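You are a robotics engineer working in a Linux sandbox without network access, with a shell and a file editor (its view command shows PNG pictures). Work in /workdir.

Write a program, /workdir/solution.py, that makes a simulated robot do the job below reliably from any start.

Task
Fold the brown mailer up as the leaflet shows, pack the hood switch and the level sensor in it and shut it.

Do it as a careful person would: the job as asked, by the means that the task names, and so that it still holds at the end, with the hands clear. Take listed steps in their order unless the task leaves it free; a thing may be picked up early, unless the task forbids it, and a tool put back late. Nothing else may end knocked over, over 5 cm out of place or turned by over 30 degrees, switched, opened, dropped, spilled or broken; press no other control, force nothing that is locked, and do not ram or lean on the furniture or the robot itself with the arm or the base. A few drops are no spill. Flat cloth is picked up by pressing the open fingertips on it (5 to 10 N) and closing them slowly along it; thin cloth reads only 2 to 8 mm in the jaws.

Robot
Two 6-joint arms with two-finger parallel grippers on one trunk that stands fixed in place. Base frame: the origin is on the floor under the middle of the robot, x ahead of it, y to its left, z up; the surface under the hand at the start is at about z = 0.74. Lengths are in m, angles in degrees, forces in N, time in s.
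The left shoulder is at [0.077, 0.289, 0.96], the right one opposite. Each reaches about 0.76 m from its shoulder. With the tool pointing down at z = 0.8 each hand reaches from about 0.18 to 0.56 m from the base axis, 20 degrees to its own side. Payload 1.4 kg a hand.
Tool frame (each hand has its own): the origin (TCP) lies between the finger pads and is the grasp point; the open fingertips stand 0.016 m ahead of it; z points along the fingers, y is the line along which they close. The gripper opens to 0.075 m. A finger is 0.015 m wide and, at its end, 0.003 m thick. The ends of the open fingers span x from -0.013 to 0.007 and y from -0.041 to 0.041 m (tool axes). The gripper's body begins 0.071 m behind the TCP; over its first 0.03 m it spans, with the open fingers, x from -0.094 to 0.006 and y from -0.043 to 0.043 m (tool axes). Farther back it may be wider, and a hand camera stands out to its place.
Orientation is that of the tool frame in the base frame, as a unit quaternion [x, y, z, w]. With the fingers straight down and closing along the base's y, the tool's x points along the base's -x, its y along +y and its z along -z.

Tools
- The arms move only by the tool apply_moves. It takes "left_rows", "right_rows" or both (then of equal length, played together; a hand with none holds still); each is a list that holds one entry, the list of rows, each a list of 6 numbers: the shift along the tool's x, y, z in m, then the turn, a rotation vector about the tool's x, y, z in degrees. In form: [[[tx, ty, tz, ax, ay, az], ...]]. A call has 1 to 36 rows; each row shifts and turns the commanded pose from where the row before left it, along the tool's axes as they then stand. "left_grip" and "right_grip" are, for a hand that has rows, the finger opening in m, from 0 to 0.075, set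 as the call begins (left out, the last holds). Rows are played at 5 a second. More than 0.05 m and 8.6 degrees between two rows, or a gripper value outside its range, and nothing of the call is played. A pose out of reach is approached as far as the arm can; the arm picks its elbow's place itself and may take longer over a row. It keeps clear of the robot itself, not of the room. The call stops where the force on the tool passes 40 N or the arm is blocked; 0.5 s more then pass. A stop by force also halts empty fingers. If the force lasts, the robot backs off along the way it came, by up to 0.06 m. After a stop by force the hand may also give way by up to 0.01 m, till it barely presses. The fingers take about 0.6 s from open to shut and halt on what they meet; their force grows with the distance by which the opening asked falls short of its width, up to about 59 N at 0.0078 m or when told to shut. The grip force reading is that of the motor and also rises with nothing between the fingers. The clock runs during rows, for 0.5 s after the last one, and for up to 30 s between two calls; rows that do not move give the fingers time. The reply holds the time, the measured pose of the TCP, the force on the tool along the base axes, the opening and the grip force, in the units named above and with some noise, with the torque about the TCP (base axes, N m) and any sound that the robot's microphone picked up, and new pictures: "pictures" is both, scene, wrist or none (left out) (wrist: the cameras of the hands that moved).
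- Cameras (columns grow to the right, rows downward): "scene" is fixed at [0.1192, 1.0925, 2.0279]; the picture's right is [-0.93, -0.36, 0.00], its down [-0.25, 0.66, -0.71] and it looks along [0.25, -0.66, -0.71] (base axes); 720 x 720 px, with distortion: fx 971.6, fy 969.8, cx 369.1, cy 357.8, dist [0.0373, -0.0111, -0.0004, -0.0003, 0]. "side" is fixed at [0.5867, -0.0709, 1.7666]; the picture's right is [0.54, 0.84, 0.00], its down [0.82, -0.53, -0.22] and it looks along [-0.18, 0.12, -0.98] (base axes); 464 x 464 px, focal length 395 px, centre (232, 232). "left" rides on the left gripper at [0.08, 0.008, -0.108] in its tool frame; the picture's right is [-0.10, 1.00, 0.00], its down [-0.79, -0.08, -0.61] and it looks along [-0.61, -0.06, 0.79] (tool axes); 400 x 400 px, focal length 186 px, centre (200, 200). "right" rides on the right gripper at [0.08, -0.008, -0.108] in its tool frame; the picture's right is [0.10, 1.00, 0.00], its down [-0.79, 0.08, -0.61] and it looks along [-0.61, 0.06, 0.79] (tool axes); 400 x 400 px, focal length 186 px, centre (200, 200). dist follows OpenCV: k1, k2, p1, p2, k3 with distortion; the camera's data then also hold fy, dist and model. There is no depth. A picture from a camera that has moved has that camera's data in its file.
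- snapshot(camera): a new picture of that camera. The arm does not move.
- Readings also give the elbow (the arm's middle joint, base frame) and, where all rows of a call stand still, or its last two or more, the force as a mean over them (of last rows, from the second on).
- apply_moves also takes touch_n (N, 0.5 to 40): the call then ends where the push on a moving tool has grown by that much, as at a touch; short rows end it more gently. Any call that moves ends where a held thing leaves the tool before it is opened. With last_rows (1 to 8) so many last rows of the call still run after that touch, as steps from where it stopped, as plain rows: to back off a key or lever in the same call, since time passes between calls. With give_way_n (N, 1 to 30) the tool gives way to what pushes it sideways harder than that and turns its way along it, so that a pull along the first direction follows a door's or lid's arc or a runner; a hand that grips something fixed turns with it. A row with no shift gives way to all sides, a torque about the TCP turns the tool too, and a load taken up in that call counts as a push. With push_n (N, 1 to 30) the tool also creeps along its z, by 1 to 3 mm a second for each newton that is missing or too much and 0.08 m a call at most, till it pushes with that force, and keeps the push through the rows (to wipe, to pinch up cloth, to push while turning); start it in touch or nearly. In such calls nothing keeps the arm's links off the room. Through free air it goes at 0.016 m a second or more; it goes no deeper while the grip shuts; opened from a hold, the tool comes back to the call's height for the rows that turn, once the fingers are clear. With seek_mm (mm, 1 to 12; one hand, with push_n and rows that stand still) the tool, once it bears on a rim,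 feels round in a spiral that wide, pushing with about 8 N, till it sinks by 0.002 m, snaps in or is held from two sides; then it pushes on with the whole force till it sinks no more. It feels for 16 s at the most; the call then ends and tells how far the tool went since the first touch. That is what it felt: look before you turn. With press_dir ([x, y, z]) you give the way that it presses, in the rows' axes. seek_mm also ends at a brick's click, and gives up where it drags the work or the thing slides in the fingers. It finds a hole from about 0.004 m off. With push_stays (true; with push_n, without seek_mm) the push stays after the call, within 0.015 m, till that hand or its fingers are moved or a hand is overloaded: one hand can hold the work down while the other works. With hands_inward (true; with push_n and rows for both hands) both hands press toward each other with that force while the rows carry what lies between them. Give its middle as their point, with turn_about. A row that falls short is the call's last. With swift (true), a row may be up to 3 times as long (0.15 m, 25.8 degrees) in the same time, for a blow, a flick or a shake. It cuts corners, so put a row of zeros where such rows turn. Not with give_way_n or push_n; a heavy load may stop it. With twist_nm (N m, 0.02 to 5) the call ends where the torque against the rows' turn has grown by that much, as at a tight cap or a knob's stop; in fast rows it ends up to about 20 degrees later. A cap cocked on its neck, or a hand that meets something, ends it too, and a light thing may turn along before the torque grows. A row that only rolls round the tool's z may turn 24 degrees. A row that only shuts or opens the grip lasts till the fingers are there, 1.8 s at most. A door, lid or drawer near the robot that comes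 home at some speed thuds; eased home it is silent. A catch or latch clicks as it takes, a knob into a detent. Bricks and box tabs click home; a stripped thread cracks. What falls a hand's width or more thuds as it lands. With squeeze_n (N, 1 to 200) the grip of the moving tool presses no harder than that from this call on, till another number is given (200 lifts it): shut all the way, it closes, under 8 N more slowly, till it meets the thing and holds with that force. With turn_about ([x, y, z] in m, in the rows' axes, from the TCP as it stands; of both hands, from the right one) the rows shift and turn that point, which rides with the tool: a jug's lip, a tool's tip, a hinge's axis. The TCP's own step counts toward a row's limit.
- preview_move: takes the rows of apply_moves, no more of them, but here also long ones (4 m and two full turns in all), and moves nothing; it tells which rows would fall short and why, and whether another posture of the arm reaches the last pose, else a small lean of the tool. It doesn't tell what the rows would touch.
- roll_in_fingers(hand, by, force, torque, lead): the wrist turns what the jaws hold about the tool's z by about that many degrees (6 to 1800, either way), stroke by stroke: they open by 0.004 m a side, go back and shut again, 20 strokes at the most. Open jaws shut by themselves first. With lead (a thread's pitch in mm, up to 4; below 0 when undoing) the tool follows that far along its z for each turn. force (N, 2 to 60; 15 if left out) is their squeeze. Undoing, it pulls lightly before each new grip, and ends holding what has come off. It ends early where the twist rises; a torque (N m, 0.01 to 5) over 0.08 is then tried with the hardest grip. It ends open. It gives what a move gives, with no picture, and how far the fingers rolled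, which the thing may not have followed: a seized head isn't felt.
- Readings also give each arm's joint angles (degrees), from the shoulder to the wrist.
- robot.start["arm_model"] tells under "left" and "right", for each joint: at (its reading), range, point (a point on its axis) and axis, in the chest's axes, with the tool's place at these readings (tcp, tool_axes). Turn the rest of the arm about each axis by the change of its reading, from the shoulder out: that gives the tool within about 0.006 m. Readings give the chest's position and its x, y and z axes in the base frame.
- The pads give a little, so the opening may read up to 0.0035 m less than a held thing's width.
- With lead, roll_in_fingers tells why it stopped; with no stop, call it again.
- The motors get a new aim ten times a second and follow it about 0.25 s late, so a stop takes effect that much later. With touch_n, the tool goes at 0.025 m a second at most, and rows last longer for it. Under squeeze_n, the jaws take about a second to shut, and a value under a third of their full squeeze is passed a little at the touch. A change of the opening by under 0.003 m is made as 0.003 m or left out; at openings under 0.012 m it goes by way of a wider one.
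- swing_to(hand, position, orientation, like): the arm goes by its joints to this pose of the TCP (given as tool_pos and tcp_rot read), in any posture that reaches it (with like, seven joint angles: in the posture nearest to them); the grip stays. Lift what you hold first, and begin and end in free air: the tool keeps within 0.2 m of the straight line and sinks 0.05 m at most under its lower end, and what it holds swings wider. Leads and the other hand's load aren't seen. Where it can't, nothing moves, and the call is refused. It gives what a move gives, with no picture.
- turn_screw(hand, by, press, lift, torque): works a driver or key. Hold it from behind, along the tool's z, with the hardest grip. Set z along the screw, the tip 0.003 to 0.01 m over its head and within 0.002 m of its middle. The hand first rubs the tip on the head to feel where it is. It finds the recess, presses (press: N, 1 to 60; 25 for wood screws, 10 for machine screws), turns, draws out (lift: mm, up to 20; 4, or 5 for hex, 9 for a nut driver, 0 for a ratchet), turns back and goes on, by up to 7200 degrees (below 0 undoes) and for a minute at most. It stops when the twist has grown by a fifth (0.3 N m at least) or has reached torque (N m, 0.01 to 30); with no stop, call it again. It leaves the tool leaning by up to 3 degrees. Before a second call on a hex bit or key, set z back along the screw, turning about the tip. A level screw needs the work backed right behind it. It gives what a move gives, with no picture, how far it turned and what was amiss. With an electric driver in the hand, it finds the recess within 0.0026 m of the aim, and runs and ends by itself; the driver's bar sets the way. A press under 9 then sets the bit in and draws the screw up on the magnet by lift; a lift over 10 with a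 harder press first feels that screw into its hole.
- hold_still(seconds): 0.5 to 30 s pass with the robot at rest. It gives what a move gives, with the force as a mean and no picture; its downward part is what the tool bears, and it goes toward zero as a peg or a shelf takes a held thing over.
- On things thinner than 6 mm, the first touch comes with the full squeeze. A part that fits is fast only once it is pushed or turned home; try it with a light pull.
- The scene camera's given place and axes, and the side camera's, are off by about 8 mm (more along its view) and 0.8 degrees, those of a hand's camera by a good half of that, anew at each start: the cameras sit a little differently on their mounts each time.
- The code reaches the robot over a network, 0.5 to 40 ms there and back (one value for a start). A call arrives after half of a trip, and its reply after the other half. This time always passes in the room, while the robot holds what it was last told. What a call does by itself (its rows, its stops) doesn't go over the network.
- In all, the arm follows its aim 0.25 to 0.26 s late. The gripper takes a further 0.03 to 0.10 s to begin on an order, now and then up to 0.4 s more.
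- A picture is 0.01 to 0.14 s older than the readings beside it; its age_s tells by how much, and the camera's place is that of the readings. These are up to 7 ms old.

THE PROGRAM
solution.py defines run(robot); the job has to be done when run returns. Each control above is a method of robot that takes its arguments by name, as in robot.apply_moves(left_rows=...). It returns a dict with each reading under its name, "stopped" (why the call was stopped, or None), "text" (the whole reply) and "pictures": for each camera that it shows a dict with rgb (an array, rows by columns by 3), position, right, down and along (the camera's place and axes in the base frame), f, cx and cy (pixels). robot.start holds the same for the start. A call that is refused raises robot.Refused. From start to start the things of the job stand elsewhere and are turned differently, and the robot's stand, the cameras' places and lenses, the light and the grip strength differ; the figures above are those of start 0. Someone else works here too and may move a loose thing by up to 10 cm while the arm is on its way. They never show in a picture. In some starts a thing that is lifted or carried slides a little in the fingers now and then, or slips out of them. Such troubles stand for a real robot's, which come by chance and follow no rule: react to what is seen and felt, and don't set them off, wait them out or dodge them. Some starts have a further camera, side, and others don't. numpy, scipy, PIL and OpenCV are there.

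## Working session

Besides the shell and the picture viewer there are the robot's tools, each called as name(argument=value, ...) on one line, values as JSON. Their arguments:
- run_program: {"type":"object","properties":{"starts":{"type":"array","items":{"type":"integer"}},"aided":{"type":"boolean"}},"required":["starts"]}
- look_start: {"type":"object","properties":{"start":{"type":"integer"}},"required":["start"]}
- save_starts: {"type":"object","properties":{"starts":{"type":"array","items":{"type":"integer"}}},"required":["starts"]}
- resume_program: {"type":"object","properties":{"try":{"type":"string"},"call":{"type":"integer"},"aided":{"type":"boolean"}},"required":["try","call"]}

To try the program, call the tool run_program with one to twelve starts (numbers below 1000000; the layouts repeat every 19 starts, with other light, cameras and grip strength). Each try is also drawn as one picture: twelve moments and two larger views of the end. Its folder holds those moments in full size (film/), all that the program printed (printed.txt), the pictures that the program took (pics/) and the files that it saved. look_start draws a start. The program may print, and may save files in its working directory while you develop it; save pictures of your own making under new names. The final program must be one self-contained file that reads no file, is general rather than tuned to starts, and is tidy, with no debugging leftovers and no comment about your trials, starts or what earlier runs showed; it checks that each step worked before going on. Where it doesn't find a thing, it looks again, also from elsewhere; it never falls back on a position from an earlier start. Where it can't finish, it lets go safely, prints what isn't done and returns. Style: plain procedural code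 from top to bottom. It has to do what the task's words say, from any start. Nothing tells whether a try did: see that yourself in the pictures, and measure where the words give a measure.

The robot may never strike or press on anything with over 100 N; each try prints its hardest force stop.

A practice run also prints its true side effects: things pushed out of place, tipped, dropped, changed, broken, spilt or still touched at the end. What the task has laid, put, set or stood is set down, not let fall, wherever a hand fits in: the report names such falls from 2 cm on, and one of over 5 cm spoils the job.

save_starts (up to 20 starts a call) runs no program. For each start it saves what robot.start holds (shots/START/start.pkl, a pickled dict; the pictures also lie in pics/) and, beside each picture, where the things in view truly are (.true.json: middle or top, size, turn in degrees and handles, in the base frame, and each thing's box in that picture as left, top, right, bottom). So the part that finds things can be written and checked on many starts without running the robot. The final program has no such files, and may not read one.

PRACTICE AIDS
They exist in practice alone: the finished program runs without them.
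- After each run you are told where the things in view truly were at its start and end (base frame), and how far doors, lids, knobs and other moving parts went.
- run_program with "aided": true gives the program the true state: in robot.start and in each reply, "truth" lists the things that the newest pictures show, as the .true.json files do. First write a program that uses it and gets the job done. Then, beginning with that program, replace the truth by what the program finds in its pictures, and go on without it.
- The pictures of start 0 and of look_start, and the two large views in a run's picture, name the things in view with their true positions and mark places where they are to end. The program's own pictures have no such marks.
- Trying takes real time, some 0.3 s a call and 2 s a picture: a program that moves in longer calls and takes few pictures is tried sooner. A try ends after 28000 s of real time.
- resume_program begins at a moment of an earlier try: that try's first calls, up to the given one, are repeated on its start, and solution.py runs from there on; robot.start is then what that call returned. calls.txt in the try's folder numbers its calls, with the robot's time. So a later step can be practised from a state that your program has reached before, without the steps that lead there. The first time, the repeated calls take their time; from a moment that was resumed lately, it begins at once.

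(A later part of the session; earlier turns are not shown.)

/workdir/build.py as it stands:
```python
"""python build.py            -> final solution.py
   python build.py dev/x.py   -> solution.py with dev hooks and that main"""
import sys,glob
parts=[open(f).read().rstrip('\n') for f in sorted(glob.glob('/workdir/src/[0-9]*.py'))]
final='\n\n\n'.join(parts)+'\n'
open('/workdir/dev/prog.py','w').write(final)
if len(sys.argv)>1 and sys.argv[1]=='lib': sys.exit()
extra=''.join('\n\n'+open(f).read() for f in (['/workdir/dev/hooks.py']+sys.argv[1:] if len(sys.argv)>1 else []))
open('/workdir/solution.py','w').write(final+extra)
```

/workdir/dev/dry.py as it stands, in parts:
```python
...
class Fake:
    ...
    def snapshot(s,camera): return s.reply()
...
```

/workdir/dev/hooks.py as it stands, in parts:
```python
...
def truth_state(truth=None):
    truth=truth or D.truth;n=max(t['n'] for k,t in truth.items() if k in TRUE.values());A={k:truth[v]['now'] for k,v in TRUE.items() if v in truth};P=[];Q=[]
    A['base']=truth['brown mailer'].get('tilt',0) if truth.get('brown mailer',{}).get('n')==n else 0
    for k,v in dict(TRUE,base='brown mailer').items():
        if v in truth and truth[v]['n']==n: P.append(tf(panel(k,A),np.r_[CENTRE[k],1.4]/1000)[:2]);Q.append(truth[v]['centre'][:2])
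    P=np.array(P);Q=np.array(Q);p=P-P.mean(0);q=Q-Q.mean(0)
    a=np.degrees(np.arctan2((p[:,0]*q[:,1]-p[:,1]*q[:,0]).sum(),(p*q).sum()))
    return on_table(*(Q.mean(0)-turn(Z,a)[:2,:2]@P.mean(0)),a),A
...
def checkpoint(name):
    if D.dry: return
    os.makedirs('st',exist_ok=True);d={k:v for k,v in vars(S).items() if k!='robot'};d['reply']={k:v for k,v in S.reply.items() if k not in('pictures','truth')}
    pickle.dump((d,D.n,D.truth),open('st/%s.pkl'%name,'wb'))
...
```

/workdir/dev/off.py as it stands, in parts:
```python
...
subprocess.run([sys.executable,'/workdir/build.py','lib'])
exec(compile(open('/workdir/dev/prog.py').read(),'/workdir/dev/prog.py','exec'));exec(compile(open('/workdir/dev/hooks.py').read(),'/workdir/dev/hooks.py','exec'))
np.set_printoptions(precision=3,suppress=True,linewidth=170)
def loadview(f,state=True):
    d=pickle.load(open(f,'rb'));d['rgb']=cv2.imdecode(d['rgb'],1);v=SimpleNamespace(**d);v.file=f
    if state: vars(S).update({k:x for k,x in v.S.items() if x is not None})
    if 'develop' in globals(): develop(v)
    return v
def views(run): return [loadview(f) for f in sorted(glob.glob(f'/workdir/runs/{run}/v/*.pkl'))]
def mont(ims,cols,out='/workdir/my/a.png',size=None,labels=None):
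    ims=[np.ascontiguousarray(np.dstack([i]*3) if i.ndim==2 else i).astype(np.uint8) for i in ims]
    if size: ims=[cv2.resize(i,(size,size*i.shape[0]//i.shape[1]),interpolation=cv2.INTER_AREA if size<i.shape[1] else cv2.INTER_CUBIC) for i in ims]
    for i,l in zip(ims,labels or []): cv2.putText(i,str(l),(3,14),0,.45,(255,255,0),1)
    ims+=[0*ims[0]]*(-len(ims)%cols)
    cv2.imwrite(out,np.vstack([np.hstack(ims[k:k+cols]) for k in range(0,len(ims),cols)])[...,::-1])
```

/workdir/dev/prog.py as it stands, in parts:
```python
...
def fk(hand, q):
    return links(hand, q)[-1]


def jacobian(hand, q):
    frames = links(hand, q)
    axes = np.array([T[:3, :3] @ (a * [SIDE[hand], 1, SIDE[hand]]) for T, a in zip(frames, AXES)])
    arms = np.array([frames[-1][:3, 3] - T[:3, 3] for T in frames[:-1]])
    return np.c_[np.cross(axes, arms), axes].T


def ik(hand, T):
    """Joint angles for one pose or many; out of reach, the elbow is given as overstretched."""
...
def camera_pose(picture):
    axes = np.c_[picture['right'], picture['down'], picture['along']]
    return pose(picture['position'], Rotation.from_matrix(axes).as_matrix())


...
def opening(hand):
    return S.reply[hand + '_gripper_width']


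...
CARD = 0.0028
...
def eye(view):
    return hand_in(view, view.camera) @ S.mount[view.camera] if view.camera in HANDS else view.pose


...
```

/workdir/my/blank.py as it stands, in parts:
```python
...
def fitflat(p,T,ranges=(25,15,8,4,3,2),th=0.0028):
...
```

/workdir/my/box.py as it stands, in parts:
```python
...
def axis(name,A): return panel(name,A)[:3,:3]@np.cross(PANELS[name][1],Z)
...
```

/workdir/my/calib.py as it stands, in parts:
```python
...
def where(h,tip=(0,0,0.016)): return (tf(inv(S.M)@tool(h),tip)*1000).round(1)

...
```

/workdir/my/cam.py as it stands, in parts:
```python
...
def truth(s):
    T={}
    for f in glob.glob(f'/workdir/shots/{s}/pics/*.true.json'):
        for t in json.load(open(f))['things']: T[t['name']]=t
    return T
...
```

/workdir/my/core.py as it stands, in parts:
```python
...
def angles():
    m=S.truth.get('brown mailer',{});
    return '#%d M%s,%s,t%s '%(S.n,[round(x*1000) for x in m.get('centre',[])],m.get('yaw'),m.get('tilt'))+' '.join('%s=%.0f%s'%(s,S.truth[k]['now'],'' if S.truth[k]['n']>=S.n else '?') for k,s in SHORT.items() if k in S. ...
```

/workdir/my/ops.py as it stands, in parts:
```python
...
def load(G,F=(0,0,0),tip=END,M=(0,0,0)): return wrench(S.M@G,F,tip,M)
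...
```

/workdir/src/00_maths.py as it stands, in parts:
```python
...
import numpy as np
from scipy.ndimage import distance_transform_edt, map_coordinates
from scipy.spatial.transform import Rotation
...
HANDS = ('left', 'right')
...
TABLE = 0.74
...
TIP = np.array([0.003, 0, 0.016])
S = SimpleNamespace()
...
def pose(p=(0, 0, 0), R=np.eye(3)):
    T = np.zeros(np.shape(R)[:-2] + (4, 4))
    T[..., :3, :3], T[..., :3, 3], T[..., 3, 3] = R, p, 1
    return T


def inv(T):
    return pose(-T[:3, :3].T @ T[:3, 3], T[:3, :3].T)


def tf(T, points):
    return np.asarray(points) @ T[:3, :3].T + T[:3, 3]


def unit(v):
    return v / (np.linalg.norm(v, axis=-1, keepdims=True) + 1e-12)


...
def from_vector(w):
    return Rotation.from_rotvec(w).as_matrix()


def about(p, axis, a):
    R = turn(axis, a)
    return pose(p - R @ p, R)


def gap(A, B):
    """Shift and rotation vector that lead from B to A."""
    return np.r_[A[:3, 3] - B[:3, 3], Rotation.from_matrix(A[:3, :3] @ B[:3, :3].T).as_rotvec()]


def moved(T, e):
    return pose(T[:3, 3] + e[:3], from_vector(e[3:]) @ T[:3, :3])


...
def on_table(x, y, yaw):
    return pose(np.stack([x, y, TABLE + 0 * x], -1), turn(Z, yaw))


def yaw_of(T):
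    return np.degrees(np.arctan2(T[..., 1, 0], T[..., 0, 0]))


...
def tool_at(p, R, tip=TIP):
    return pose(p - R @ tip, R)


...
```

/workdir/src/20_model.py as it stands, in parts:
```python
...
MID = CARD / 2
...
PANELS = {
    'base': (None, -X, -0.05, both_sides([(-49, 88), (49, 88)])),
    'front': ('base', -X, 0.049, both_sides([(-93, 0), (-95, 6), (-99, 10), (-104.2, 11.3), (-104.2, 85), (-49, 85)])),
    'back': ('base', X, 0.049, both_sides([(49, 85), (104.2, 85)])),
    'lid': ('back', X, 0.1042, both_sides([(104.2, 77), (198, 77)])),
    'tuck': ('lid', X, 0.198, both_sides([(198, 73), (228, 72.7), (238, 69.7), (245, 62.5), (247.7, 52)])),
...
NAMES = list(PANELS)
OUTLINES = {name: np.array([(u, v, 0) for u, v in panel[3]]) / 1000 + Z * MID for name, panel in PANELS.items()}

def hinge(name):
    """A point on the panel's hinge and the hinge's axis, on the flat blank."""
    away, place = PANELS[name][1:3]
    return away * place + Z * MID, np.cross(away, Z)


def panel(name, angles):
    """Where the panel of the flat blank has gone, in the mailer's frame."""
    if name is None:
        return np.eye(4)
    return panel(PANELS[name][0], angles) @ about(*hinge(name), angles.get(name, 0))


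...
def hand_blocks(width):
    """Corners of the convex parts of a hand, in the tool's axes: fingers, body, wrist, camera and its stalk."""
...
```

View /workdir/my/a.png

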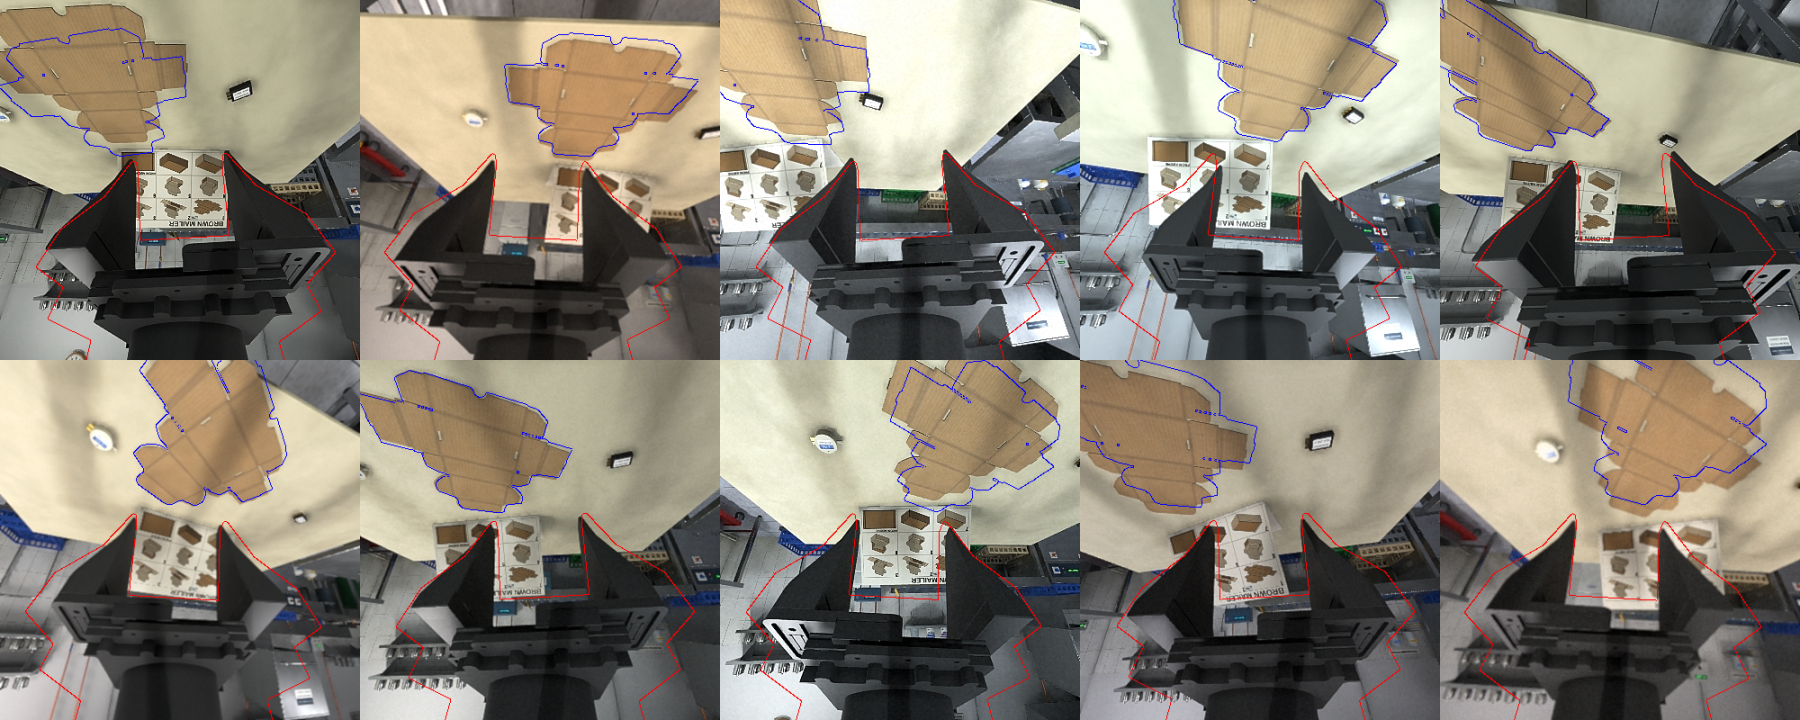

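```bash
cd /workdir; cat > src/30_sight.py <<'EOF'
# ---------------------------------------------------------------- pictures

def as_view(camera, picture):
    """A picture with its lens and the hands as they stand."""
    return SimpleNamespace(
        camera=camera, rgb=picture['rgb'], pose=camera_pose(picture),
        focal=np.array([picture['f'], picture.get('fy') or picture['f']]),
        centre=np.array([picture['cx'], picture['cy']]) - 0.5,
        joints={hand: S.read[hand] + S.slack[hand] for hand in HANDS},
        openings={hand: opening(hand) for hand in HANDS})


def snap(camera):
    return as_view(camera, S.robot.snapshot(camera=camera)['pictures'][camera])


def hand_in(view, hand):
    return fk(hand, view.joints[hand] + S.offset[hand])


def pixels(view, points):
    """Where points of the room show in the picture."""
    points = tf(inv(view.pose), points)
    return points[..., :2] / np.maximum(points[..., 2:], 0.004) * view.focal + view.centre


def rays(view, places):
    flat = (places - view.centre) / view.focal
    return np.concatenate([flat, np.ones_like(flat[..., :1])], -1) @ view.pose[:3, :3].T


def sample(image, places, outside=0.0):
    """The image's values at a table of pixel places."""
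    return cv2.remap(image, np.float32(np.clip(places, -9, 2000)), None, cv2.INTER_LINEAR, borderValue=(outside,) * 3)


def develop(view):
    """Works out the camera's pose and the layers that the searches read."""
    if view.camera in HANDS:
        view.pose = hand_in(view, view.camera) @ S.mount[view.camera]
    hidden = np.zeros(view.rgb.shape[:2], np.uint8)
    for hand in HANDS:
        for corners in hand_blocks(view.openings[hand])[:6 if hand == view.camera else 8]:
            corners = tf(hand_in(view, hand), corners)
            if hand == view.camera or tf(inv(view.pose), corners)[:, 2].min() > 0.02:
                cv2.fillConvexPoly(hidden, cv2.convexHull(np.int32(pixels(view, corners))), 1)
    view.clear = 1 - np.float32(cv2.dilate(hidden, np.ones((7, 7))))
    red, green, blue = cv2.split(cv2.GaussianBlur(np.float32(view.rgb), (0, 0), 0.7) + 5)
    brown = S.brown.get(view.camera, 0.5)
    view.hue, view.light = np.log(red / blue), np.log((red + green + blue) / 3)
    view.card = np.clip((0.16 - abs(np.minimum(view.hue - brown, (view.hue - brown) / 3))) / 0.08, -view.clear, 1)
    view.pale = np.float32(blue * np.exp(brown) - red)
    return view


def table_grid(xs, ys, z=0.0):
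    return np.stack(np.meshgrid(xs, ys, [TABLE + z], indexing='ij'), -1)[:, :, 0]


def learn_brown(views):
    """The card is the reddest large thing in the middle of the table, whatever a camera's cast."""
    middle = table_grid(np.arange(0.2, 0.6, 0.005), np.arange(-0.3, 0.3, 0.005))
    for camera in {view.camera for view in views}:
        hues = np.ravel([sample(develop(view).hue, pixels(view, middle), np.nan)
                         for view in views if view.camera == camera])
        brown = np.nanpercentile(np.r_[hues, 0.5], 94)
        S.brown[camera] = float(np.median(np.r_[hues[abs(hues - brown) < 0.1], brown]))
    return [develop(view) for view in views]


def search(score, middle, spread, count=3000):
    """The best of ever closer random tries, and its score."""
    dice = np.random.default_rng(0)
    middle, spread = np.array(middle), np.array(spread)
    tries = dice.uniform(-1, 1, (count, len(middle)))
    for width in (0.12, 0.07, 0.04, 0.02, 0.01):
        best = tries[np.argsort(-score(middle + spread * tries))[:10]]
        tries = np.vstack([best, *np.clip(best + width * dice.normal(size=(count // 100,) + best.shape), -1, 1)])
    scores = score(middle + spread * tries)
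    return middle + spread * tries[scores.argmax()], scores.max()


def placed(tries, points):
    """The points of a thing that stands on the table at each x, y, yaw."""
    T = on_table(*tries.T)
    return points @ T[:, :3, :3].transpose(0, 2, 1) + T[:, None, :3, 3]


# ---------------------------------------------------------------- seeing the mailer

def blank_map():
    """Which panel lies at each mm of the flat blank."""
    ids = np.full((512, 512), 255, np.uint8)
    for i, name in enumerate(NAMES):
        cv2.fillPoly(ids, [np.int32(np.round(OUTLINES[name][:, 1::-1] * 1000)) + 256], i)
    return ids


def rim_samples():
    """Points along all outlines: the panel, the point and the outward direction."""
    rows = []
    for i, corners in enumerate(OUTLINES.values()):
        following = np.roll(corners, -1, 0)
        up = Z * np.sign(np.cross(corners, following)[:, 2].sum())
        for a, b in zip(corners, following):
            n = int(np.linalg.norm(b - a) / 0.005)
            rows += [(i, a + (b - a) * (k + 0.5) / n, np.cross(unit(b - a), up)) for k in range(n)]
    return [np.array(column) for column in zip(*rows)]


def hangs_on(name, other):
    return name is not None and (name == other or hangs_on(PANELS[name][0], other))


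BLANK = blank_map()
RIM_PANEL, RIM_POINT, RIM_OUT = rim_samples()
HANGS = np.array([[hangs_on(name, other) for other in NAMES] for name in NAMES])


def frames_of(M, angles):
    frames = {None: M}
    for name in NAMES:
        frames[name] = frames[PANELS[name][0]] @ about(*HINGES[name], angles[name])
    return np.array([frames[name] for name in NAMES])


def hits(view, frames, places):
    """The depth at which the ray of each pixel first meets card, and the panel that it meets."""
    start = np.einsum('pji,pj->pi', frames[:, :3, :3], view.pose[:3, 3] - frames[:, :3, 3])[:, None]
    way = rays(view, places) @ frames[:, :3, :3]
    depth = (MID - start[..., 2]) / (way[..., 2] + 1e-9)
    spot = np.int32(np.clip((start + depth[..., None] * way)[..., :2] * 1000 + 256.5, 0, 511))
    depth[(BLANK[spot[..., 0], spot[..., 1]] != np.arange(len(NAMES))[:, None]) | (depth < 0)] = np.inf
    return depth.min(0), depth.argmin(0)


def outline(view, frames):
    """The edges that should show: panel, point, pixel, direction across, and whether other card lies behind."""
    T = frames[RIM_PANEL]
    point = np.einsum('nij,nj->ni', T[:, :3, :3], RIM_POINT) + T[:, :3, 3]
    out, face = np.einsum('nij,nj->ni', T[:, :3, :3], RIM_OUT), T[:, :3, 2]
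    sight = point - view.pose[:3, 3]
    inside = point - 0.0015 * out
    seen = hits(view, frames, pixels(view, inside))[0] > tf(inv(view.pose), inside)[:, 2] - 0.002
    point = point + MID * face * np.sign((sight * face).sum(1) * (sight * out).sum(1))[:, None]
    place = pixels(view, point)
    across = unit(pixels(view, point + 0.001 * np.cross(out, face)) - place)[:, ::-1] * [1, -1]
    across *= np.sign((across * (pixels(view, point + 0.001 * out) - place)).sum(1))[:, None]
    depth, behind = hits(view, frames, place + 3 * across)
    backed = np.isfinite(depth)
    rise = (rays(view, place + 3 * across) * np.minimum(depth, 9)[:, None] - sight) * face
    seen &= ~backed | (abs(rise.sum(1)) > 0.004) | (abs((frames[behind, :3, 2] * face).sum(1)) < 0.9)
    seen &= sample(view.clear, place + np.array([-2, 3])[:, None, None] * across).min(0) > 0.9
    return SimpleNamespace(panel=RIM_PANEL[seen], point=point[seen], place=place[seen], across=across[seen],
                           backed=backed[seen])


def edge_profiles(view, edges, reach):
    """How much the picture looks like each edge, from 0 to 1, at every half pixel across it."""
    steps = np.arange(-reach - 2.5, reach + 2.6, 0.5)
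    places = edges.place[:, None] + steps[:, None] * edges.across[:, None]
    along = (edges.across[:, ::-1] * [1, -1])[:, None]
    layers = cv2.merge([view.card, view.pale, view.light])
    card, pale, light = sum(sample(layers, places + k * along, np.nan) for k in (-1.5, 0, 1.5)).transpose(2, 0, 1) / 3
    border = (pale[:, 7:-3] - pale[:, 3:-7]) / np.exp(light[:, 10:]) * 9 * np.clip(card[:, :-10] - card[:, 10:], 0, 1)
    shade = abs(light[:, 7:-3] - light[:, 3:-7]) * 9 * np.clip(np.minimum(card[:, :-10], card[:, 10:]) + 0.5, 0, 1)
    strength = np.maximum(border, shade * edges.backed[:, None])
    return steps[5:-5], np.nan_to_num(strength)


def measure(view, edges, reach):
    """Offsets in pixels from the edges to where they show, their weights, and their leverage on a twist."""
    steps, strength = edge_profiles(view, edges, np.ceil(np.max(reach)) + 1)
    before, at, after = strength[:, :-2], strength[:, 1:-1], strength[:, 2:]
    merit = np.tanh(at) * (at >= before) * (at > after) * np.clip(1 - (steps[1:-1] / (np.c_[reach] + 1)) ** 2, 0, 1)
    best = np.arange(len(merit)), merit.argmax(1)
    before, at, after = before[best], at[best], after[best]
    offset = steps[1:-1][best[1]] + np.clip(0.25 * (after - before) / np.maximum(2 * at - before - after, 1e-6), -1, 1)
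    weight = np.tanh(at) ** 2 * (merit[best] > 0.1) * np.where(edges.backed, 0.3, 1)
    slope = np.stack([((pixels(view, edges.point + 1e-5 * e) - edges.place) * edges.across).sum(1) * 1e5
                      for e in np.eye(3)], 1)
    return offset, weight, np.c_[slope, np.cross(edges.point, slope)]


def twists(point, axes):
    """One column for a degree about each axis."""
    axes = np.atleast_2d(axes)
    return np.radians(np.c_[np.cross(point, axes), axes]).T


def loose(point, shift, angle):
    return np.c_[np.eye(6, 3) * shift, twists(point, np.eye(3)) * angle]


def solve(views, parts, gone, scale):
    """Robust step of unknowns, counted in their own doubts, that have gone so far already.

    Each view gives (slopes, offsets, weights, leverage), and its camera may be slightly off.
    """
    wobble = block_diag(*[part[3] @ loose(view.pose[:3, 3], 0.0005, 0.12) for view, part in zip(views, parts)])
    slopes, offset, weight = [np.concatenate([part[k] for part in parts]) for k in range(3)]
    slopes = np.c_[slopes, wobble]
    gone, step = np.r_[gone, np.zeros(wobble.shape[1])], np.zeros(slopes.shape[1])
    for width in scale * np.array([4, 3, 2, 1.5, 1, 1]):
        pull = slopes.T * weight / (width ** 2 + (offset - slopes @ step) ** 2) / 4
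        step = np.linalg.solve(pull @ slopes + np.eye(len(step)), pull @ offset - gone)
    return step[:-wobble.shape[1]]


def find_mailer(views, spread):
    """Where the mailer, in the shape that it should have, covers the most card and the least of other things."""
    frames, parts = frames_of(S.M, S.angles), []
    for view in views:
        places = np.stack(np.meshgrid(*[np.arange(-200, 900, 9.0)] * 2), -1).reshape(-1, 2)
        depth = hits(view, frames, places)[0]
        some = np.flatnonzero(np.isfinite(depth))
        some = some[::len(some) // 200 + 1]
        if len(some):
            points = view.pose[:3, 3] + rays(view, places[some]) * depth[some, None]
            parts.append((view, tf(inv(S.M), points), depth[some] ** 2 / (depth[some] ** 2).sum()))

    def score(tries):
        covered = [sample(view.card, pixels(view, placed(tries, points))) @ share for view, points, share in parts]
        return sum(covered, np.zeros(len(tries))) / len(views)

    best, covered = search(score, [*S.M[:2, 3], yaw_of(S.M)], spread)
    return on_table(*best), covered
EOF
cat > src/40_calibrate.py <<'EOF'
# ---------------------------------------------------------------- calibration on the flat blank

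def fingertip(view, side):
    """The pixel of the dark apex on one side of a hand's picture, and how well it stands out."""
    left = 172 + 55 * side
    patch = cv2.resize(np.exp(view.light[135:225, left:left + 60]), None, fx=4, fy=4, interpolation=cv2.INTER_CUBIC)
    dark, bright = np.percentile(patch[-60:], 8), np.median(patch[:120])
    labels, stats = cv2.connectedComponentsWithStats(np.uint8(patch < (dark + bright) / 2))[1:3]
    rows, columns = np.nonzero(labels == np.argmax(stats[:, 4] * (np.arange(len(stats)) > 0)))
    apex = rows < rows.min() + 20
    return np.array([left + columns[apex].mean() / 4, 132 + rows[apex].mean() / 4]) - 0.375


def seat_camera(hand, views):
    """Shifts the camera on its mount so that the open fingertips show where they do."""
    middles = []
    for view in views:
        a, b = rays(view, np.array([fingertip(view, side) for side in (-1, 1)])) @ hand_in(view, hand)[:3, :3]
        depths = np.linalg.lstsq(np.c_[-a, b], Y * 0.0796, rcond=None)[0]
        if np.linalg.norm(np.c_[-a, b] @ depths - Y * 0.0796) < 0.0025:
            middles.append(np.c_[a, b] @ depths / 2)
    if middles:
        S.mount[hand][:3, 3] = [0.0063, 0, 0.0157] - np.median(middles, 0)
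    return bool(middles)


def calibrate(views, reaches):
    """Fits the joints' offsets, the cameras' mounts and the blank's place to its outline in all the views."""
    joint_doubt = np.array([1, 1, 1, 2, 2, 2.5])
    for reach in reaches:
        frames, parts, used = frames_of(S.M, S.angles), [], []
        for view in views:
            edges = outline(develop(view), frames)
            if len(edges.panel) > 20:
                offset, weight, leverage = measure(view, edges, reach)
                T = hand_in(view, view.camera)
                by_joint = jacobian(view.camera, view.joints[view.camera] + S.offset[view.camera])
                by_joint[:3] += np.cross(T[:3, 3], by_joint[3:].T).T
                by_mount = np.c_[np.r_[T[:3, :3], np.zeros((3, 3))] * 0.0006, twists(tf(T, TIP), T[:3, :3].T) * 0.6]
                own = -leverage @ np.c_[by_joint * np.radians(joint_doubt), by_mount]
                slopes = [leverage @ loose(S.M[:3, 3], 0.04, 8)[:, [0, 1, 5]]]
                slopes += [own * (hand == view.camera) for hand in HANDS]
                parts.append((np.hstack(slopes + [np.ones((len(own), 1))]), offset, weight, leverage))
                used.append(view)
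        if not used:
            return 0
        step = solve(used, parts, np.r_[S.calibration, 0], reach / 6)[:-1]
        S.calibration += step
        S.M = moved(S.M, np.r_[step[:2] * 0.04, 0, 0, 0, np.radians(step[2] * 8)])
        for hand, own in zip(HANDS, step[3:].reshape(2, 12)):
            S.offset[hand] = S.offset[hand] + own[:6] * np.radians(joint_doubt)
            S.mount[hand] = tool_at(TIP + own[6:9] * 0.0006, from_vector(np.radians(own[9:] * 0.6))) @ S.mount[hand]
    return [np.mean((part[2] > 0.2) & (abs(part[1]) < 2)) for part in parts]
EOF
python - <<'EOF'
f='/workdir/src/00_maths.py';s=open(f).read()
s=s.replace("from scipy.ndimage import distance_transform_edt, map_coordinates","from scipy.linalg import block_diag")
open(f,'w').write(s)
f='/workdir/src/20_model.py';s=open(f).read()
a=s.index("\n\ndef hinge(name)");b=s.index("\n\ndef panel(name")
s=s[:a]+"HINGES = {name: (away * place + Z * MID, np.cross(away, Z)) for name, (_, away, place, _) in PANELS.items()}\n"+s[b:]
s=s.replace("*hinge(name)","*HINGES[name]")
open(f,'w').write(s)
f='/workdir/dev/hooks.py';s=open(f).read().replace("'hues'","'brown'");open(f,'w').write(s)
f='/workdir/dev/off.py';s=open(f).read().replace("if 'develop' in globals(): develop(v)","if v.S.get('brown'): develop(v)");open(f,'w').write(s)
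EOF
cat > /tmp/t.py <<'EOF'
exec(open('/workdir/dev/off.py').read())
ims=[]
for s in range(19,29):
    V=views(f'076_start{s}');t0=time.time();Mt=truth_state({k:dict(t,n=0) for k,t in V[-1].truth.items()})[0]
    S.brown={};S.angles=dict.fromkeys(NAMES,0.);S.M=on_table(np.array(.36),np.array(0.),0);S.calibration=np.zeros(27)
    learn_brown(V[:6]);m0={h:S.mount[h].copy() for h in HANDS}
    for h in HANDS: seat_camera(h,[v for v in V[:6] if v.camera==h])
    S.M,c=find_mailer([develop(v) for v in V[:4]],(.2,.3,70))
    e0=gap(S.M,Mt)[[0,1,5]]*[1000,1000,57.3]
    q1=calibrate(V[:6],(45,35,25,18,12,8,5));e1=gap(S.M,Mt)[[0,1,5]]*[1000,1000,57.3]
    q=calibrate(V,(14,8,5,3,3));e=gap(S.M,Mt)[[0,1,5]]*[1000,1000,57.3]
    print(s,'%.2f'%c,e0.round(),e1.round(1),e.round(1),'%.2f %.2f %.2f'%(min(q1),min(q),np.mean(q)),np.degrees(S.offset['left']).round(1),'%.1fs'%(time.time()-t0))
    pickle.dump(vars(S),open(f'/tmp/S{s}.pkl','wb'))
EOF
python /tmp/t.py
```

```text
19 0.65 [ 5.  7. -1.] [-1.7 -5.9 -1. ] [ 6.5 -8.5 -1.1] 0.96 0.39 0.86 [ 1.   1.2 -1.9 -1.   1.5  4.3] 2.0s
20 0.74 [-12.   9.   2.] [ 3.4 -0.2  0.2] [ 9.4 -5.2 -0.5] 0.98 0.59 0.88 [ 0.3  0.6 -1.2 -1.3  1.3  1.1] 1.8s
21 0.77 [ 4. -0. -1.] [-6.4  0.9  0.6] [ 2.5 -1.9 -0. ] 0.96 0.32 0.84 [-1.1  1.5 -1.8  1.2 -1.5  0.7] 1.8s
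22 0.65 [ -9. -12.  -2.] [7.2 9.5 1.5] [16.6 15.7  1.9] 0.92 0.35 0.80 [-2.9  1.2 -1.7  0.7  0.4  1. ] 1.7s
23 0.78 [24.  1. -1.] [-15.3   3.7   0.2] [-8.2  0.3 -0.4] 0.90 0.03 0.81 [-0.4  1.2 -0.9  2.7  1.1 -0.2] 1.8s
24 0.65 [50. 16. -8.] [-21.3  -7.5  -1.3] [-15.7  -6.2  -1.2] 0.91 0.38 0.80 [ 1.1  0.7 -0.4  2.9  1.2  2.5] 1.6s
25 0.67 [ 6. 10.  0.] [  0.3 -10.7  -1.4] [  5.6 -12.1  -1.8] 0.93 0.61 0.88 [ 1.   0.7 -1.2 -1.9 -1.1  1. ] 1.6s
26 0.74 [14. -6.  3.] [-3.4  6.4  1.2] [1.9 8.1 1.5] 0.97 0.60 0.87 [-1.8  1.2 -1.5  2.  -1.3 -1.4] 1.5s
27 0.67 [-16.   6.  -0.] [ 3.  -1.4  0. ] [ 7.  -1.5  0.1] 0.96 0.44 0.81 [-0.2  0.6 -0.9 -1.1  0.3  1.2] 1.6s
28 0.75 [3. 2. 1.] [-2.8  3.8  0.3] [ 4.2  0.8 -0.1] 0.94 0.32 0.86 [-0.3  1.4 -2.5  1.3  0.6 -3.2] 1.6s
```

```bash
cd /workdir; cat >> dev/off.py <<'EOF'
def true_eye(v,M,A,reaches=(20,14,9,6,4,3,3)):
    """Camera pose from the picture alone."""
    develop(v);v.pose=M@inv(S.M)@v.pose;F=frames_of(M,A)
    for r in reaches:
        e=outline(v,F);d,w,W=measure(v,e,r);J=np.c_[-W@loose(v.pose[:3,3],.02,5),np.ones(len(d))*.3];x=np.zeros(7)
        for k in range(6): p=J.T*w/((r/6)**2+(d-J@x)**2);x=np.linalg.solve(p@J+np.eye(7),p@d)
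        v.pose=moved(v.pose,np.r_[x[:3]*.02,np.radians(x[3:6]*5)])
    return v.pose,np.median(abs(d)),len(d),x[6]*.3
def overlay(v,M,A,k=2,col=((0,0,255),(255,0,0))):
    im=cv2.resize(v.rgb,None,fx=k,fy=k,interpolation=cv2.INTER_CUBIC);e=outline(v,frames_of(M,A))
    for p,b in zip(e.place,e.backed): cv2.circle(im,tuple(int(x) for x in np.round((p+.5)*k-.5)),1,col[int(b)],-1)
    return im
EOF
cat > /tmp/t2.py <<'EOF'
exec(open('/workdir/dev/off.py').read())
out=[]
for s in range(19,29):
    V=views(f'076_start{s}');vars(S).update(pickle.load(open(f'/tmp/S{s}.pkl','rb')));Mt=truth_state({k:dict(t,n=0) for k,t in V[-1].truth.items()})[0]
    for v in V:
        P0=develop(v).pose;P,m,n,b=true_eye(v,S.M,S.angles);h=v.camera;T=P@inv(S.mount[h])
        if s in(19,23): print(s,h[0],(gap(T,hand_in(v,h))*np.r_[[1000]*3,[57.3]*3]).round(1),np.degrees(ik(h,T)-v.joints[h]-S.offset[h]).round(1),'%.2f %d %.2f'%(m,n,b))
        out.append((s,h,v.joints[h],Mt@inv(S.M)@P,S.mount[h],n,v.S['mount'][h]))
pickle.dump(out,open('/tmp/eyes.pkl','wb'))
EOF
python /tmp/t2.py
```

```text
19 l [-0.8  0.6  2.9  0.2 -0.2  0.2] [ 0.1 -0.3 -0.4  0.6  0.3  0.3] 0.88 195 0.86
19 r [-0.3 -0.9  2.1 -0.3  0.1 -0.4] [-0.1  0.1 -0.5  0.7  0.3  0.3] 0.64 216 0.61
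19 l [ 0.9  0.8  0.9 -0.1  0.2 -0.1] [-0.3  0.2 -0.4  0.2 -0.3 -0.3] 0.75 249 0.69
19 r [ 0.8  0.1  0.5 -0.1  0.1  0.1] [-0.1  0.3 -0.4  0.2 -0.1 -0.1] 0.55 274 0.49
19 l [ 3.3  2.2 -0.7 -1.   0.4 -0.1] [-0.9  1.3 -1.   0.3 -1.1 -0.7] 0.98 99 0.95
19 r [ 2.1 -0.4  3.   0.8  0.2  0.2] [-0.5  0.9 -1.5  1.  -0.9 -0.4] 0.83 145 0.81
19 l [-1.2 -1.3 -1.6  0.2 -0.3  0.1] [ 0.3 -0.2  0.7 -0.8  0.4  0.4] 0.43 201 0.36
19 l [-0.6 -0.5  1.2  0.2 -0.3 -0.1] [ 0.2 -0.3  0.2 -0.1  0.3  0. ] 1.10 182 1.07
19 l [-0.5  0.7 -2.6  0.1 -0.2  0. ] [ 0.  -0.2  1.  -0.9  0.2  0. ] 0.19 170 0.12
19 l [-0.2 -0.4 -0.2  0.3 -0.1  0.1] [ 0.1  0.2 -0.3  0.2  0.3  0.2] 0.98 198 0.92
19 l [-0.2  1.5 -0.6 -0.1  0.  -0.1] [-0.2 -0.1  0.3 -0.1 -0.2 -0.3] 0.89 181 0.86
19 r [-0.7  1.2 -0.6 -0.3 -0.2 -0.1] [ 0.4 -0.1  0.3 -0.4  0.5  0.4] 0.50 212 0.43
19 r [ 0.2  0.7  1.9  0.  -0.   0.1] [ 0.1 -0.1 -0.3  0.4 -0.  -0. ] 1.31 201 1.25
19 r [-0.2 -0.7 -2.7 -0.1 -0.1 -0.1] [ 0.   0.1  0.5 -0.6  0.2  0.1] 0.29 175 0.25
19 r [ 0.1 -0.1 -1.1 -0.2 -0.1  0.1] [ 0.1  0.1  0.  -0.1  0.3 -0. ] 0.90 212 0.85
19 r [-0.7 -0.3 -0.6 -0.1 -0.1 -0.1] [ 0.  -0.2  0.4 -0.3  0.2  0.1] 0.55 210 0.52
23 l [ 3.6  1.3  2.6 -0.2  0.1 -0.1] [-0.7  0.7 -1.2  0.6 -0.2 -0.8] 0.61 154 0.57
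23 r [ 0.9 -0.6  0.8 -0.2 -0.3 -0.1] [-0.  -0.1 -0.2  0.1  0.3  0.1] 0.43 224 0.43
23 l [ 0.5  0.4  1.2 -0.4  0.2 -0.2] [-0.4  0.1 -0.4  0.2 -0.6 -0.4] 0.59 210 0.54
23 r [-0.6 -1.1 -0.   0.3  0.3  0.1] [-0.4 -0.2  0.1  0.1 -0.5 -0.4] 0.41 267 0.38
23 l [ 6.9  2.7 -1.6 -1.8  0.3 -0.2] [-1.4  2.2 -1.5  0.  -2.1 -1.1] 0.83 83 0.82
23 r [1.7 1.4 1.2 0.3 0.  0.1] [ 0.2  0.4 -0.6  0.3 -0.2  0.2] 0.63 148 0.60
23 l [-0.9  1.2  2.1  0.4 -0.   0.3] [ 0.1 -0.3 -0.1  0.5  0.4  0.3] 1.06 206 1.01
23 l [-0.7 -1.3  4.6  0.7 -0.2 -0.1] [ 0.5 -0.4 -0.6  1.1  0.8  0.4] 0.90 177 0.75
23 l [-0.3  0.4 -1.4  0.1 -0.6 -0. ] [ 0.2 -0.3  0.9 -0.9  0.5  0.1] 0.63 179 0.60
23 l [-1.4  0.3 -1.   0.5 -0.4 -0. ] [ 0.4 -0.1  0.5 -0.2  0.7  0.2] 1.17 215 1.13
23 l [-1.   0.2  0.   0.3  0.1 -0.2] [ 0.1 -0.  -0.   0.3  0.2 -0.1] 1.03 212 1.00
23 r [-0.2 -0.4  0.5 -0.2 -0.1  0. ] [ 0.1 -0.1  0.   0.1  0.2  0. ] 0.70 215 0.68
23 r [ 0.4  1.7  1.8 -0.2 -0.2  0.1] [ 0.4 -0.2 -0.3  0.2  0.2  0.3] 1.09 211 1.04
23 r [-0.9 -0.7 -2.3  0.1 -0.3 -0. ] [ 0.1 -0.2  1.  -1.   0.2  0.1] 0.31 182 0.23
23 r [-0.2 -0.9 -1.9 -0.2 -0.1 -0. ] [-0.   0.   0.4 -0.4  0.2  0. ] 0.34 215 0.29
23 r [ 0.3 -0.8 -1.4 -0.   0.   0.1] [-0.1  0.2  0.  -0.1 -0.  -0.3] 0.30 185 0.25
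```

```bash
cd /workdir; cat > /tmp/t3.py <<'EOF'
exec(open('/workdir/dev/off.py').read())
import blank
s=23;V=views(f'076_start{s}');vars(S).update(pickle.load(open(f'/tmp/S{s}.pkl','rb')));ims=[]
for v in V[6:]:
    P,m,n,b=true_eye(v,S.M,S.angles);h=v.camera
    p=dict(rgb=v.rgb,f=v.focal[0],cx=200,cy=200);B,k,e=blank.fitflat(p,inv(P)@S.M@pose(Z*CARD),(4,3,2,2));P2=S.M@pose(Z*CARD)@inv(B)
    print(h[0],*[(gap(Q@inv(S.mount[h]),hand_in(v,h))*np.r_[[1000]*3,[57.3]*3]).round(1) for Q in(P,P2)],'%.2f'%e,k)
    ims.append(overlay(v,S.M,S.angles,4)[:1000])
mont(ims[1:2],1)
EOF
python /tmp/t3.py
```

```text
l [-0.9  1.2  2.1  0.4 -0.   0.3] [-1.1  0.3  0.6  0.3 -0.3  0.3] 0.13 277
l [-0.7 -1.3  4.6  0.7 -0.2 -0.1] [-0.1 -1.7  1.6  0.  -0.2 -0.2] 0.13 238
l [-0.3  0.4 -1.4  0.1 -0.6 -0. ] [ 0.2  0.2  0.3  0.1 -0.4  0. ] 0.20 261
l [-1.4  0.3 -1.   0.5 -0.4 -0. ] [-0.5  0.  -0.3  0.6 -0.3 -0. ] 0.16 277
l [-1.   0.2  0.   0.3  0.1 -0.2] [-0.9 -0.3  1.1  0.3  0.2 -0.2] 0.15 273
r [-0.2 -0.4  0.5 -0.2 -0.1  0. ] [-1.2 -0.2  0.6 -0.1 -0.4 -0.2] 0.16 271
r [ 0.4  1.7  1.8 -0.2 -0.2  0.1] [ 0.   2.   1.3 -0.2 -0.2  0.1] 0.16 259
r [-0.9 -0.7 -2.3  0.1 -0.3 -0. ] [-0.9 -0.2 -0.4 -0.  -0.4 -0. ] 0.17 224
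r [-0.2 -0.9 -1.9 -0.2 -0.1 -0. ] [ 0.1 -0.5  0.1 -0.3  0.  -0.1] 0.16 242
r [ 0.3 -0.8 -1.4 -0.   0.   0.1] [ 0.5  0.2  0.9 -0.2  0.   0. ] 0.13 221
```

View /workdir/my/a.png

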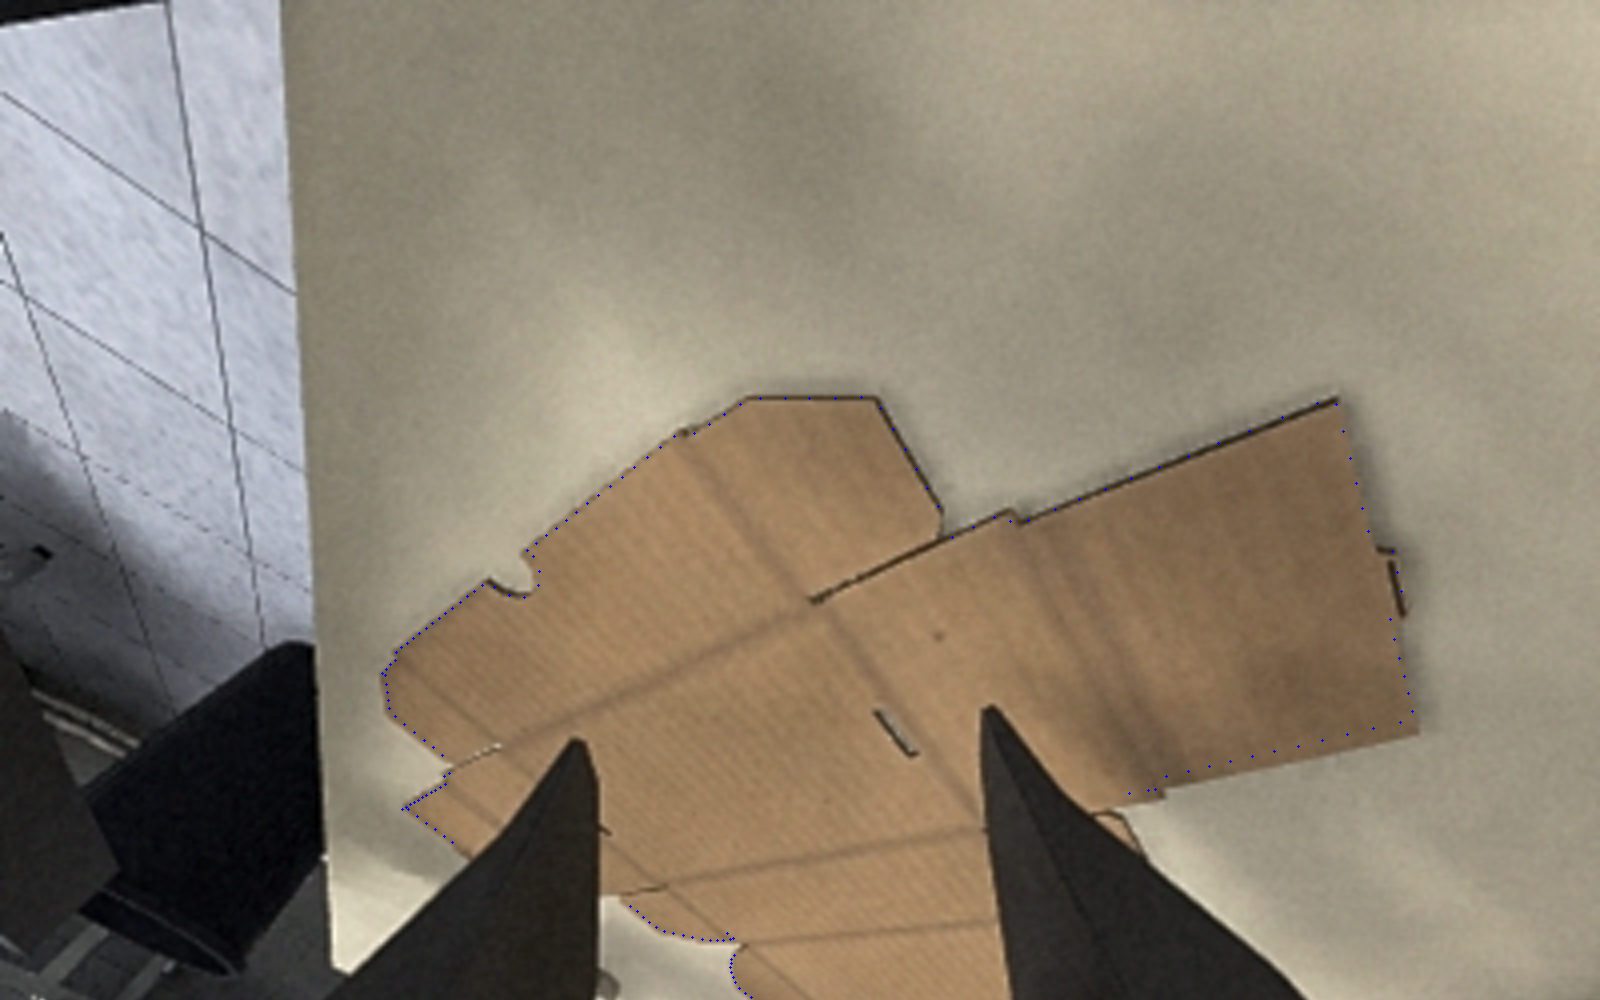

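```bash
cd /workdir; sed -i 's/point = point + MID \* face \* np.sign/point = point - MID * face * np.sign/' src/30_sight.py; python /tmp/t.py; python /tmp/t2.py | tail -16;python /tmp/t3.py
```

```text
19 0.65 [ 5.  7. -1.] [-0.7 -6.4 -1.1] [ 5.  -8.8 -1.1] 0.97 0.35 0.93 [ 1.1  0.9 -1.5 -1.1  1.4  4.6] 1.7s
20 0.74 [-12.   9.   2.] [ 4.1 -1.7  0. ] [ 8.1 -4.4 -0.5] 0.99 0.81 0.96 [ 0.4  0.3 -0.9 -1.4  1.3  1.3] 1.6s
21 0.77 [ 4. -0. -1.] [-5.2 -0.4  0.4] [ 1.3 -2.6 -0.1] 0.95 0.41 0.92 [-1.   1.  -1.2  1.  -1.6  1. ] 1.5s
22 0.65 [ -9. -12.  -2.] [8.  9.7 1.5] [14.8 15.9  1.9] 0.89 0.35 0.88 [-2.8  0.7 -1.1  0.5  0.3  1. ] 1.4s
23 0.78 [24.  1. -1.] [-14.2   2.9   0.1] [-9.6  0.7 -0.4] 0.87 0.05 0.86 [-0.3  0.8 -0.5  2.6  1.1 -0.1] 1.4s
24 0.65 [50. 16. -8.] [-20.5  -7.2  -1.2] [-16.7  -5.9  -1. ] 0.97 0.40 0.86 [ 1.   0.3 -0.   2.8  1.2  2.9] 1.4s
25 0.67 [ 6. 10.  0.] [ 1.1 -9.7 -1.3] [  4.7 -11.8  -1.6] 0.97 0.50 0.94 [ 0.9  0.1 -0.3 -2.3 -1.1  1.4] 1.5s
26 0.74 [14. -6.  3.] [-2.3  6.4  1.3] [1.5 9.1 1.5] 0.97 0.88 0.97 [-1.9  0.8 -1.1  1.9 -1.2 -1.6] 1.3s
27 0.67 [-16.   6.  -0.] [ 3.8 -1.3  0.1] [ 5.7 -1.5 -0.1] 0.98 0.31 0.89 [-0.1  0.3 -0.4 -1.5  0.4  1.3] 1.4s
28 0.75 [3. 2. 1.] [-1.5  3.1  0.2] [ 3.6  0.2 -0.2] 0.96 0.05 0.87 [-0.2  1.1 -1.9  0.7  0.5 -3.1] 1.4s
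23 l [ 2.2  0.9 -1.  -0.4 -0.4 -0. ] [-0.5 -0.2  0.3 -0.7 -0.2 -0.6] 0.09 156 -0.05
23 r [ 0.7 -1.1 -0.4 -0.  -0.5 -0.1] [-0.2 -0.4  0.4 -0.5  0.2 -0.1] 0.19 221 -0.13
23 l [-0.8  0.7 -0.3 -0.5 -0.1 -0.2] [-0.3 -0.6  0.7 -0.5 -0.5 -0.3] 0.11 209 -0.07
23 r [-1.  -0.9 -0.4  0.3  0.1  0.2] [-0.3 -0.4  0.4 -0.2 -0.4 -0.3] 0.24 260 -0.23
23 l [ 3.8 -0.1 -0.6 -1.1 -0.5 -0.1] [-0.6  0.6 -0.4 -0.5 -1.4 -0.4] 0.07 85 -0.02
23 r [ 0.5  0.2 -0.8  0.5 -0.2  0.2] [-0.3  0.   0.1 -0.2 -0.6 -0.3] 0.19 145 -0.12
23 l [-0.7  1.   0.1  0.2 -0.1  0.3] [ 0.  -0.3  0.4 -0.2  0.3  0.3] 0.12 203 0.06
23 l [-0.  -0.4  1.4 -0.1 -0.1 -0.1] [ 0.1 -0.2 -0.   0.1 -0.  -0.1] 0.19 178 0.17
23 l [ 0.   0.4 -0.8  0.1 -0.4  0. ] [ 0.1 -0.1  0.5 -0.5  0.4  0.1] 0.15 175 0.06
23 l [-1.1  0.5 -1.2  0.5 -0.4 -0. ] [ 0.3 -0.1  0.4 -0.2  0.6  0.2] 0.19 207 0.17
23 l [-0.7  0.3 -0.1  0.2  0.2 -0.1] [ 0.1  0.1 -0.1  0.4  0.1 -0.1] 0.13 203 -0.08
23 r [-0.4 -0.6 -0.3 -0.1 -0.1 -0.1] [ 0.  -0.2  0.3 -0.3  0.1  0.1] 0.24 211 -0.16
23 r [ 0.2  1.2 -0.1 -0.  -0.1  0.1] [ 0.2  0.  -0.  -0.1  0.   0.1] 0.15 204 -0.08
23 r [-0.6 -0.4 -0.8  0.  -0.2  0. ] [ 0.1 -0.2  0.5 -0.5  0.1  0. ] 0.13 177 -0.04
23 r [-0.1 -0.9 -1.  -0.2  0.   0. ] [-0.   0.1  0.1 -0.1  0.1 -0.1] 0.19 210 -0.14
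23 r [-0.  -1.  -0.1 -0.1 -0.   0.1] [-0.1 -0.   0.   0.1  0.  -0.2] 0.17 186 0.12
l [-0.7  1.   0.1  0.2 -0.1  0.3] [-0.9  0.3 -0.3  0.2 -0.2  0.3] 0.13 277
l [-0.  -0.4  1.4 -0.1 -0.1 -0.1] [ 0.2 -1.4  0.5 -0.1 -0.1 -0.1] 0.13 238
l [ 0.   0.4 -0.8  0.1 -0.4  0. ] [ 0.1  0.3 -0.9  0.1 -0.4  0. ] 0.20 261
l [-1.1  0.5 -1.2  0.5 -0.4 -0. ] [-0.6  0.3 -1.5  0.5 -0.3  0. ] 0.15 277
l [-0.7  0.3 -0.1  0.2  0.2 -0.1] [-0.6  0.1  0.   0.2  0.2 -0.1] 0.15 273
r [-0.4 -0.6 -0.3 -0.1 -0.1 -0.1] [-0.6 -0.2 -0.1 -0.1 -0.2 -0.2] 0.16 271
r [ 0.2  1.2 -0.1 -0.  -0.1  0.1] [ 0.2  1.6  0.1 -0.1 -0.1  0.1] 0.16 259
r [-0.6 -0.4 -0.8  0.  -0.2  0. ] [-0.7 -0.1 -1.  -0.1 -0.3  0.1] 0.17 223
r [-0.1 -0.9 -1.  -0.2  0.   0. ] [-0.2 -0.4 -0.8 -0.3 -0.  -0. ] 0.16 242
r [-0.  -1.  -0.1 -0.1 -0.   0.1] [ 0.2 -0.1 -0.4 -0.2 -0.   0. ] 0.13 221
```

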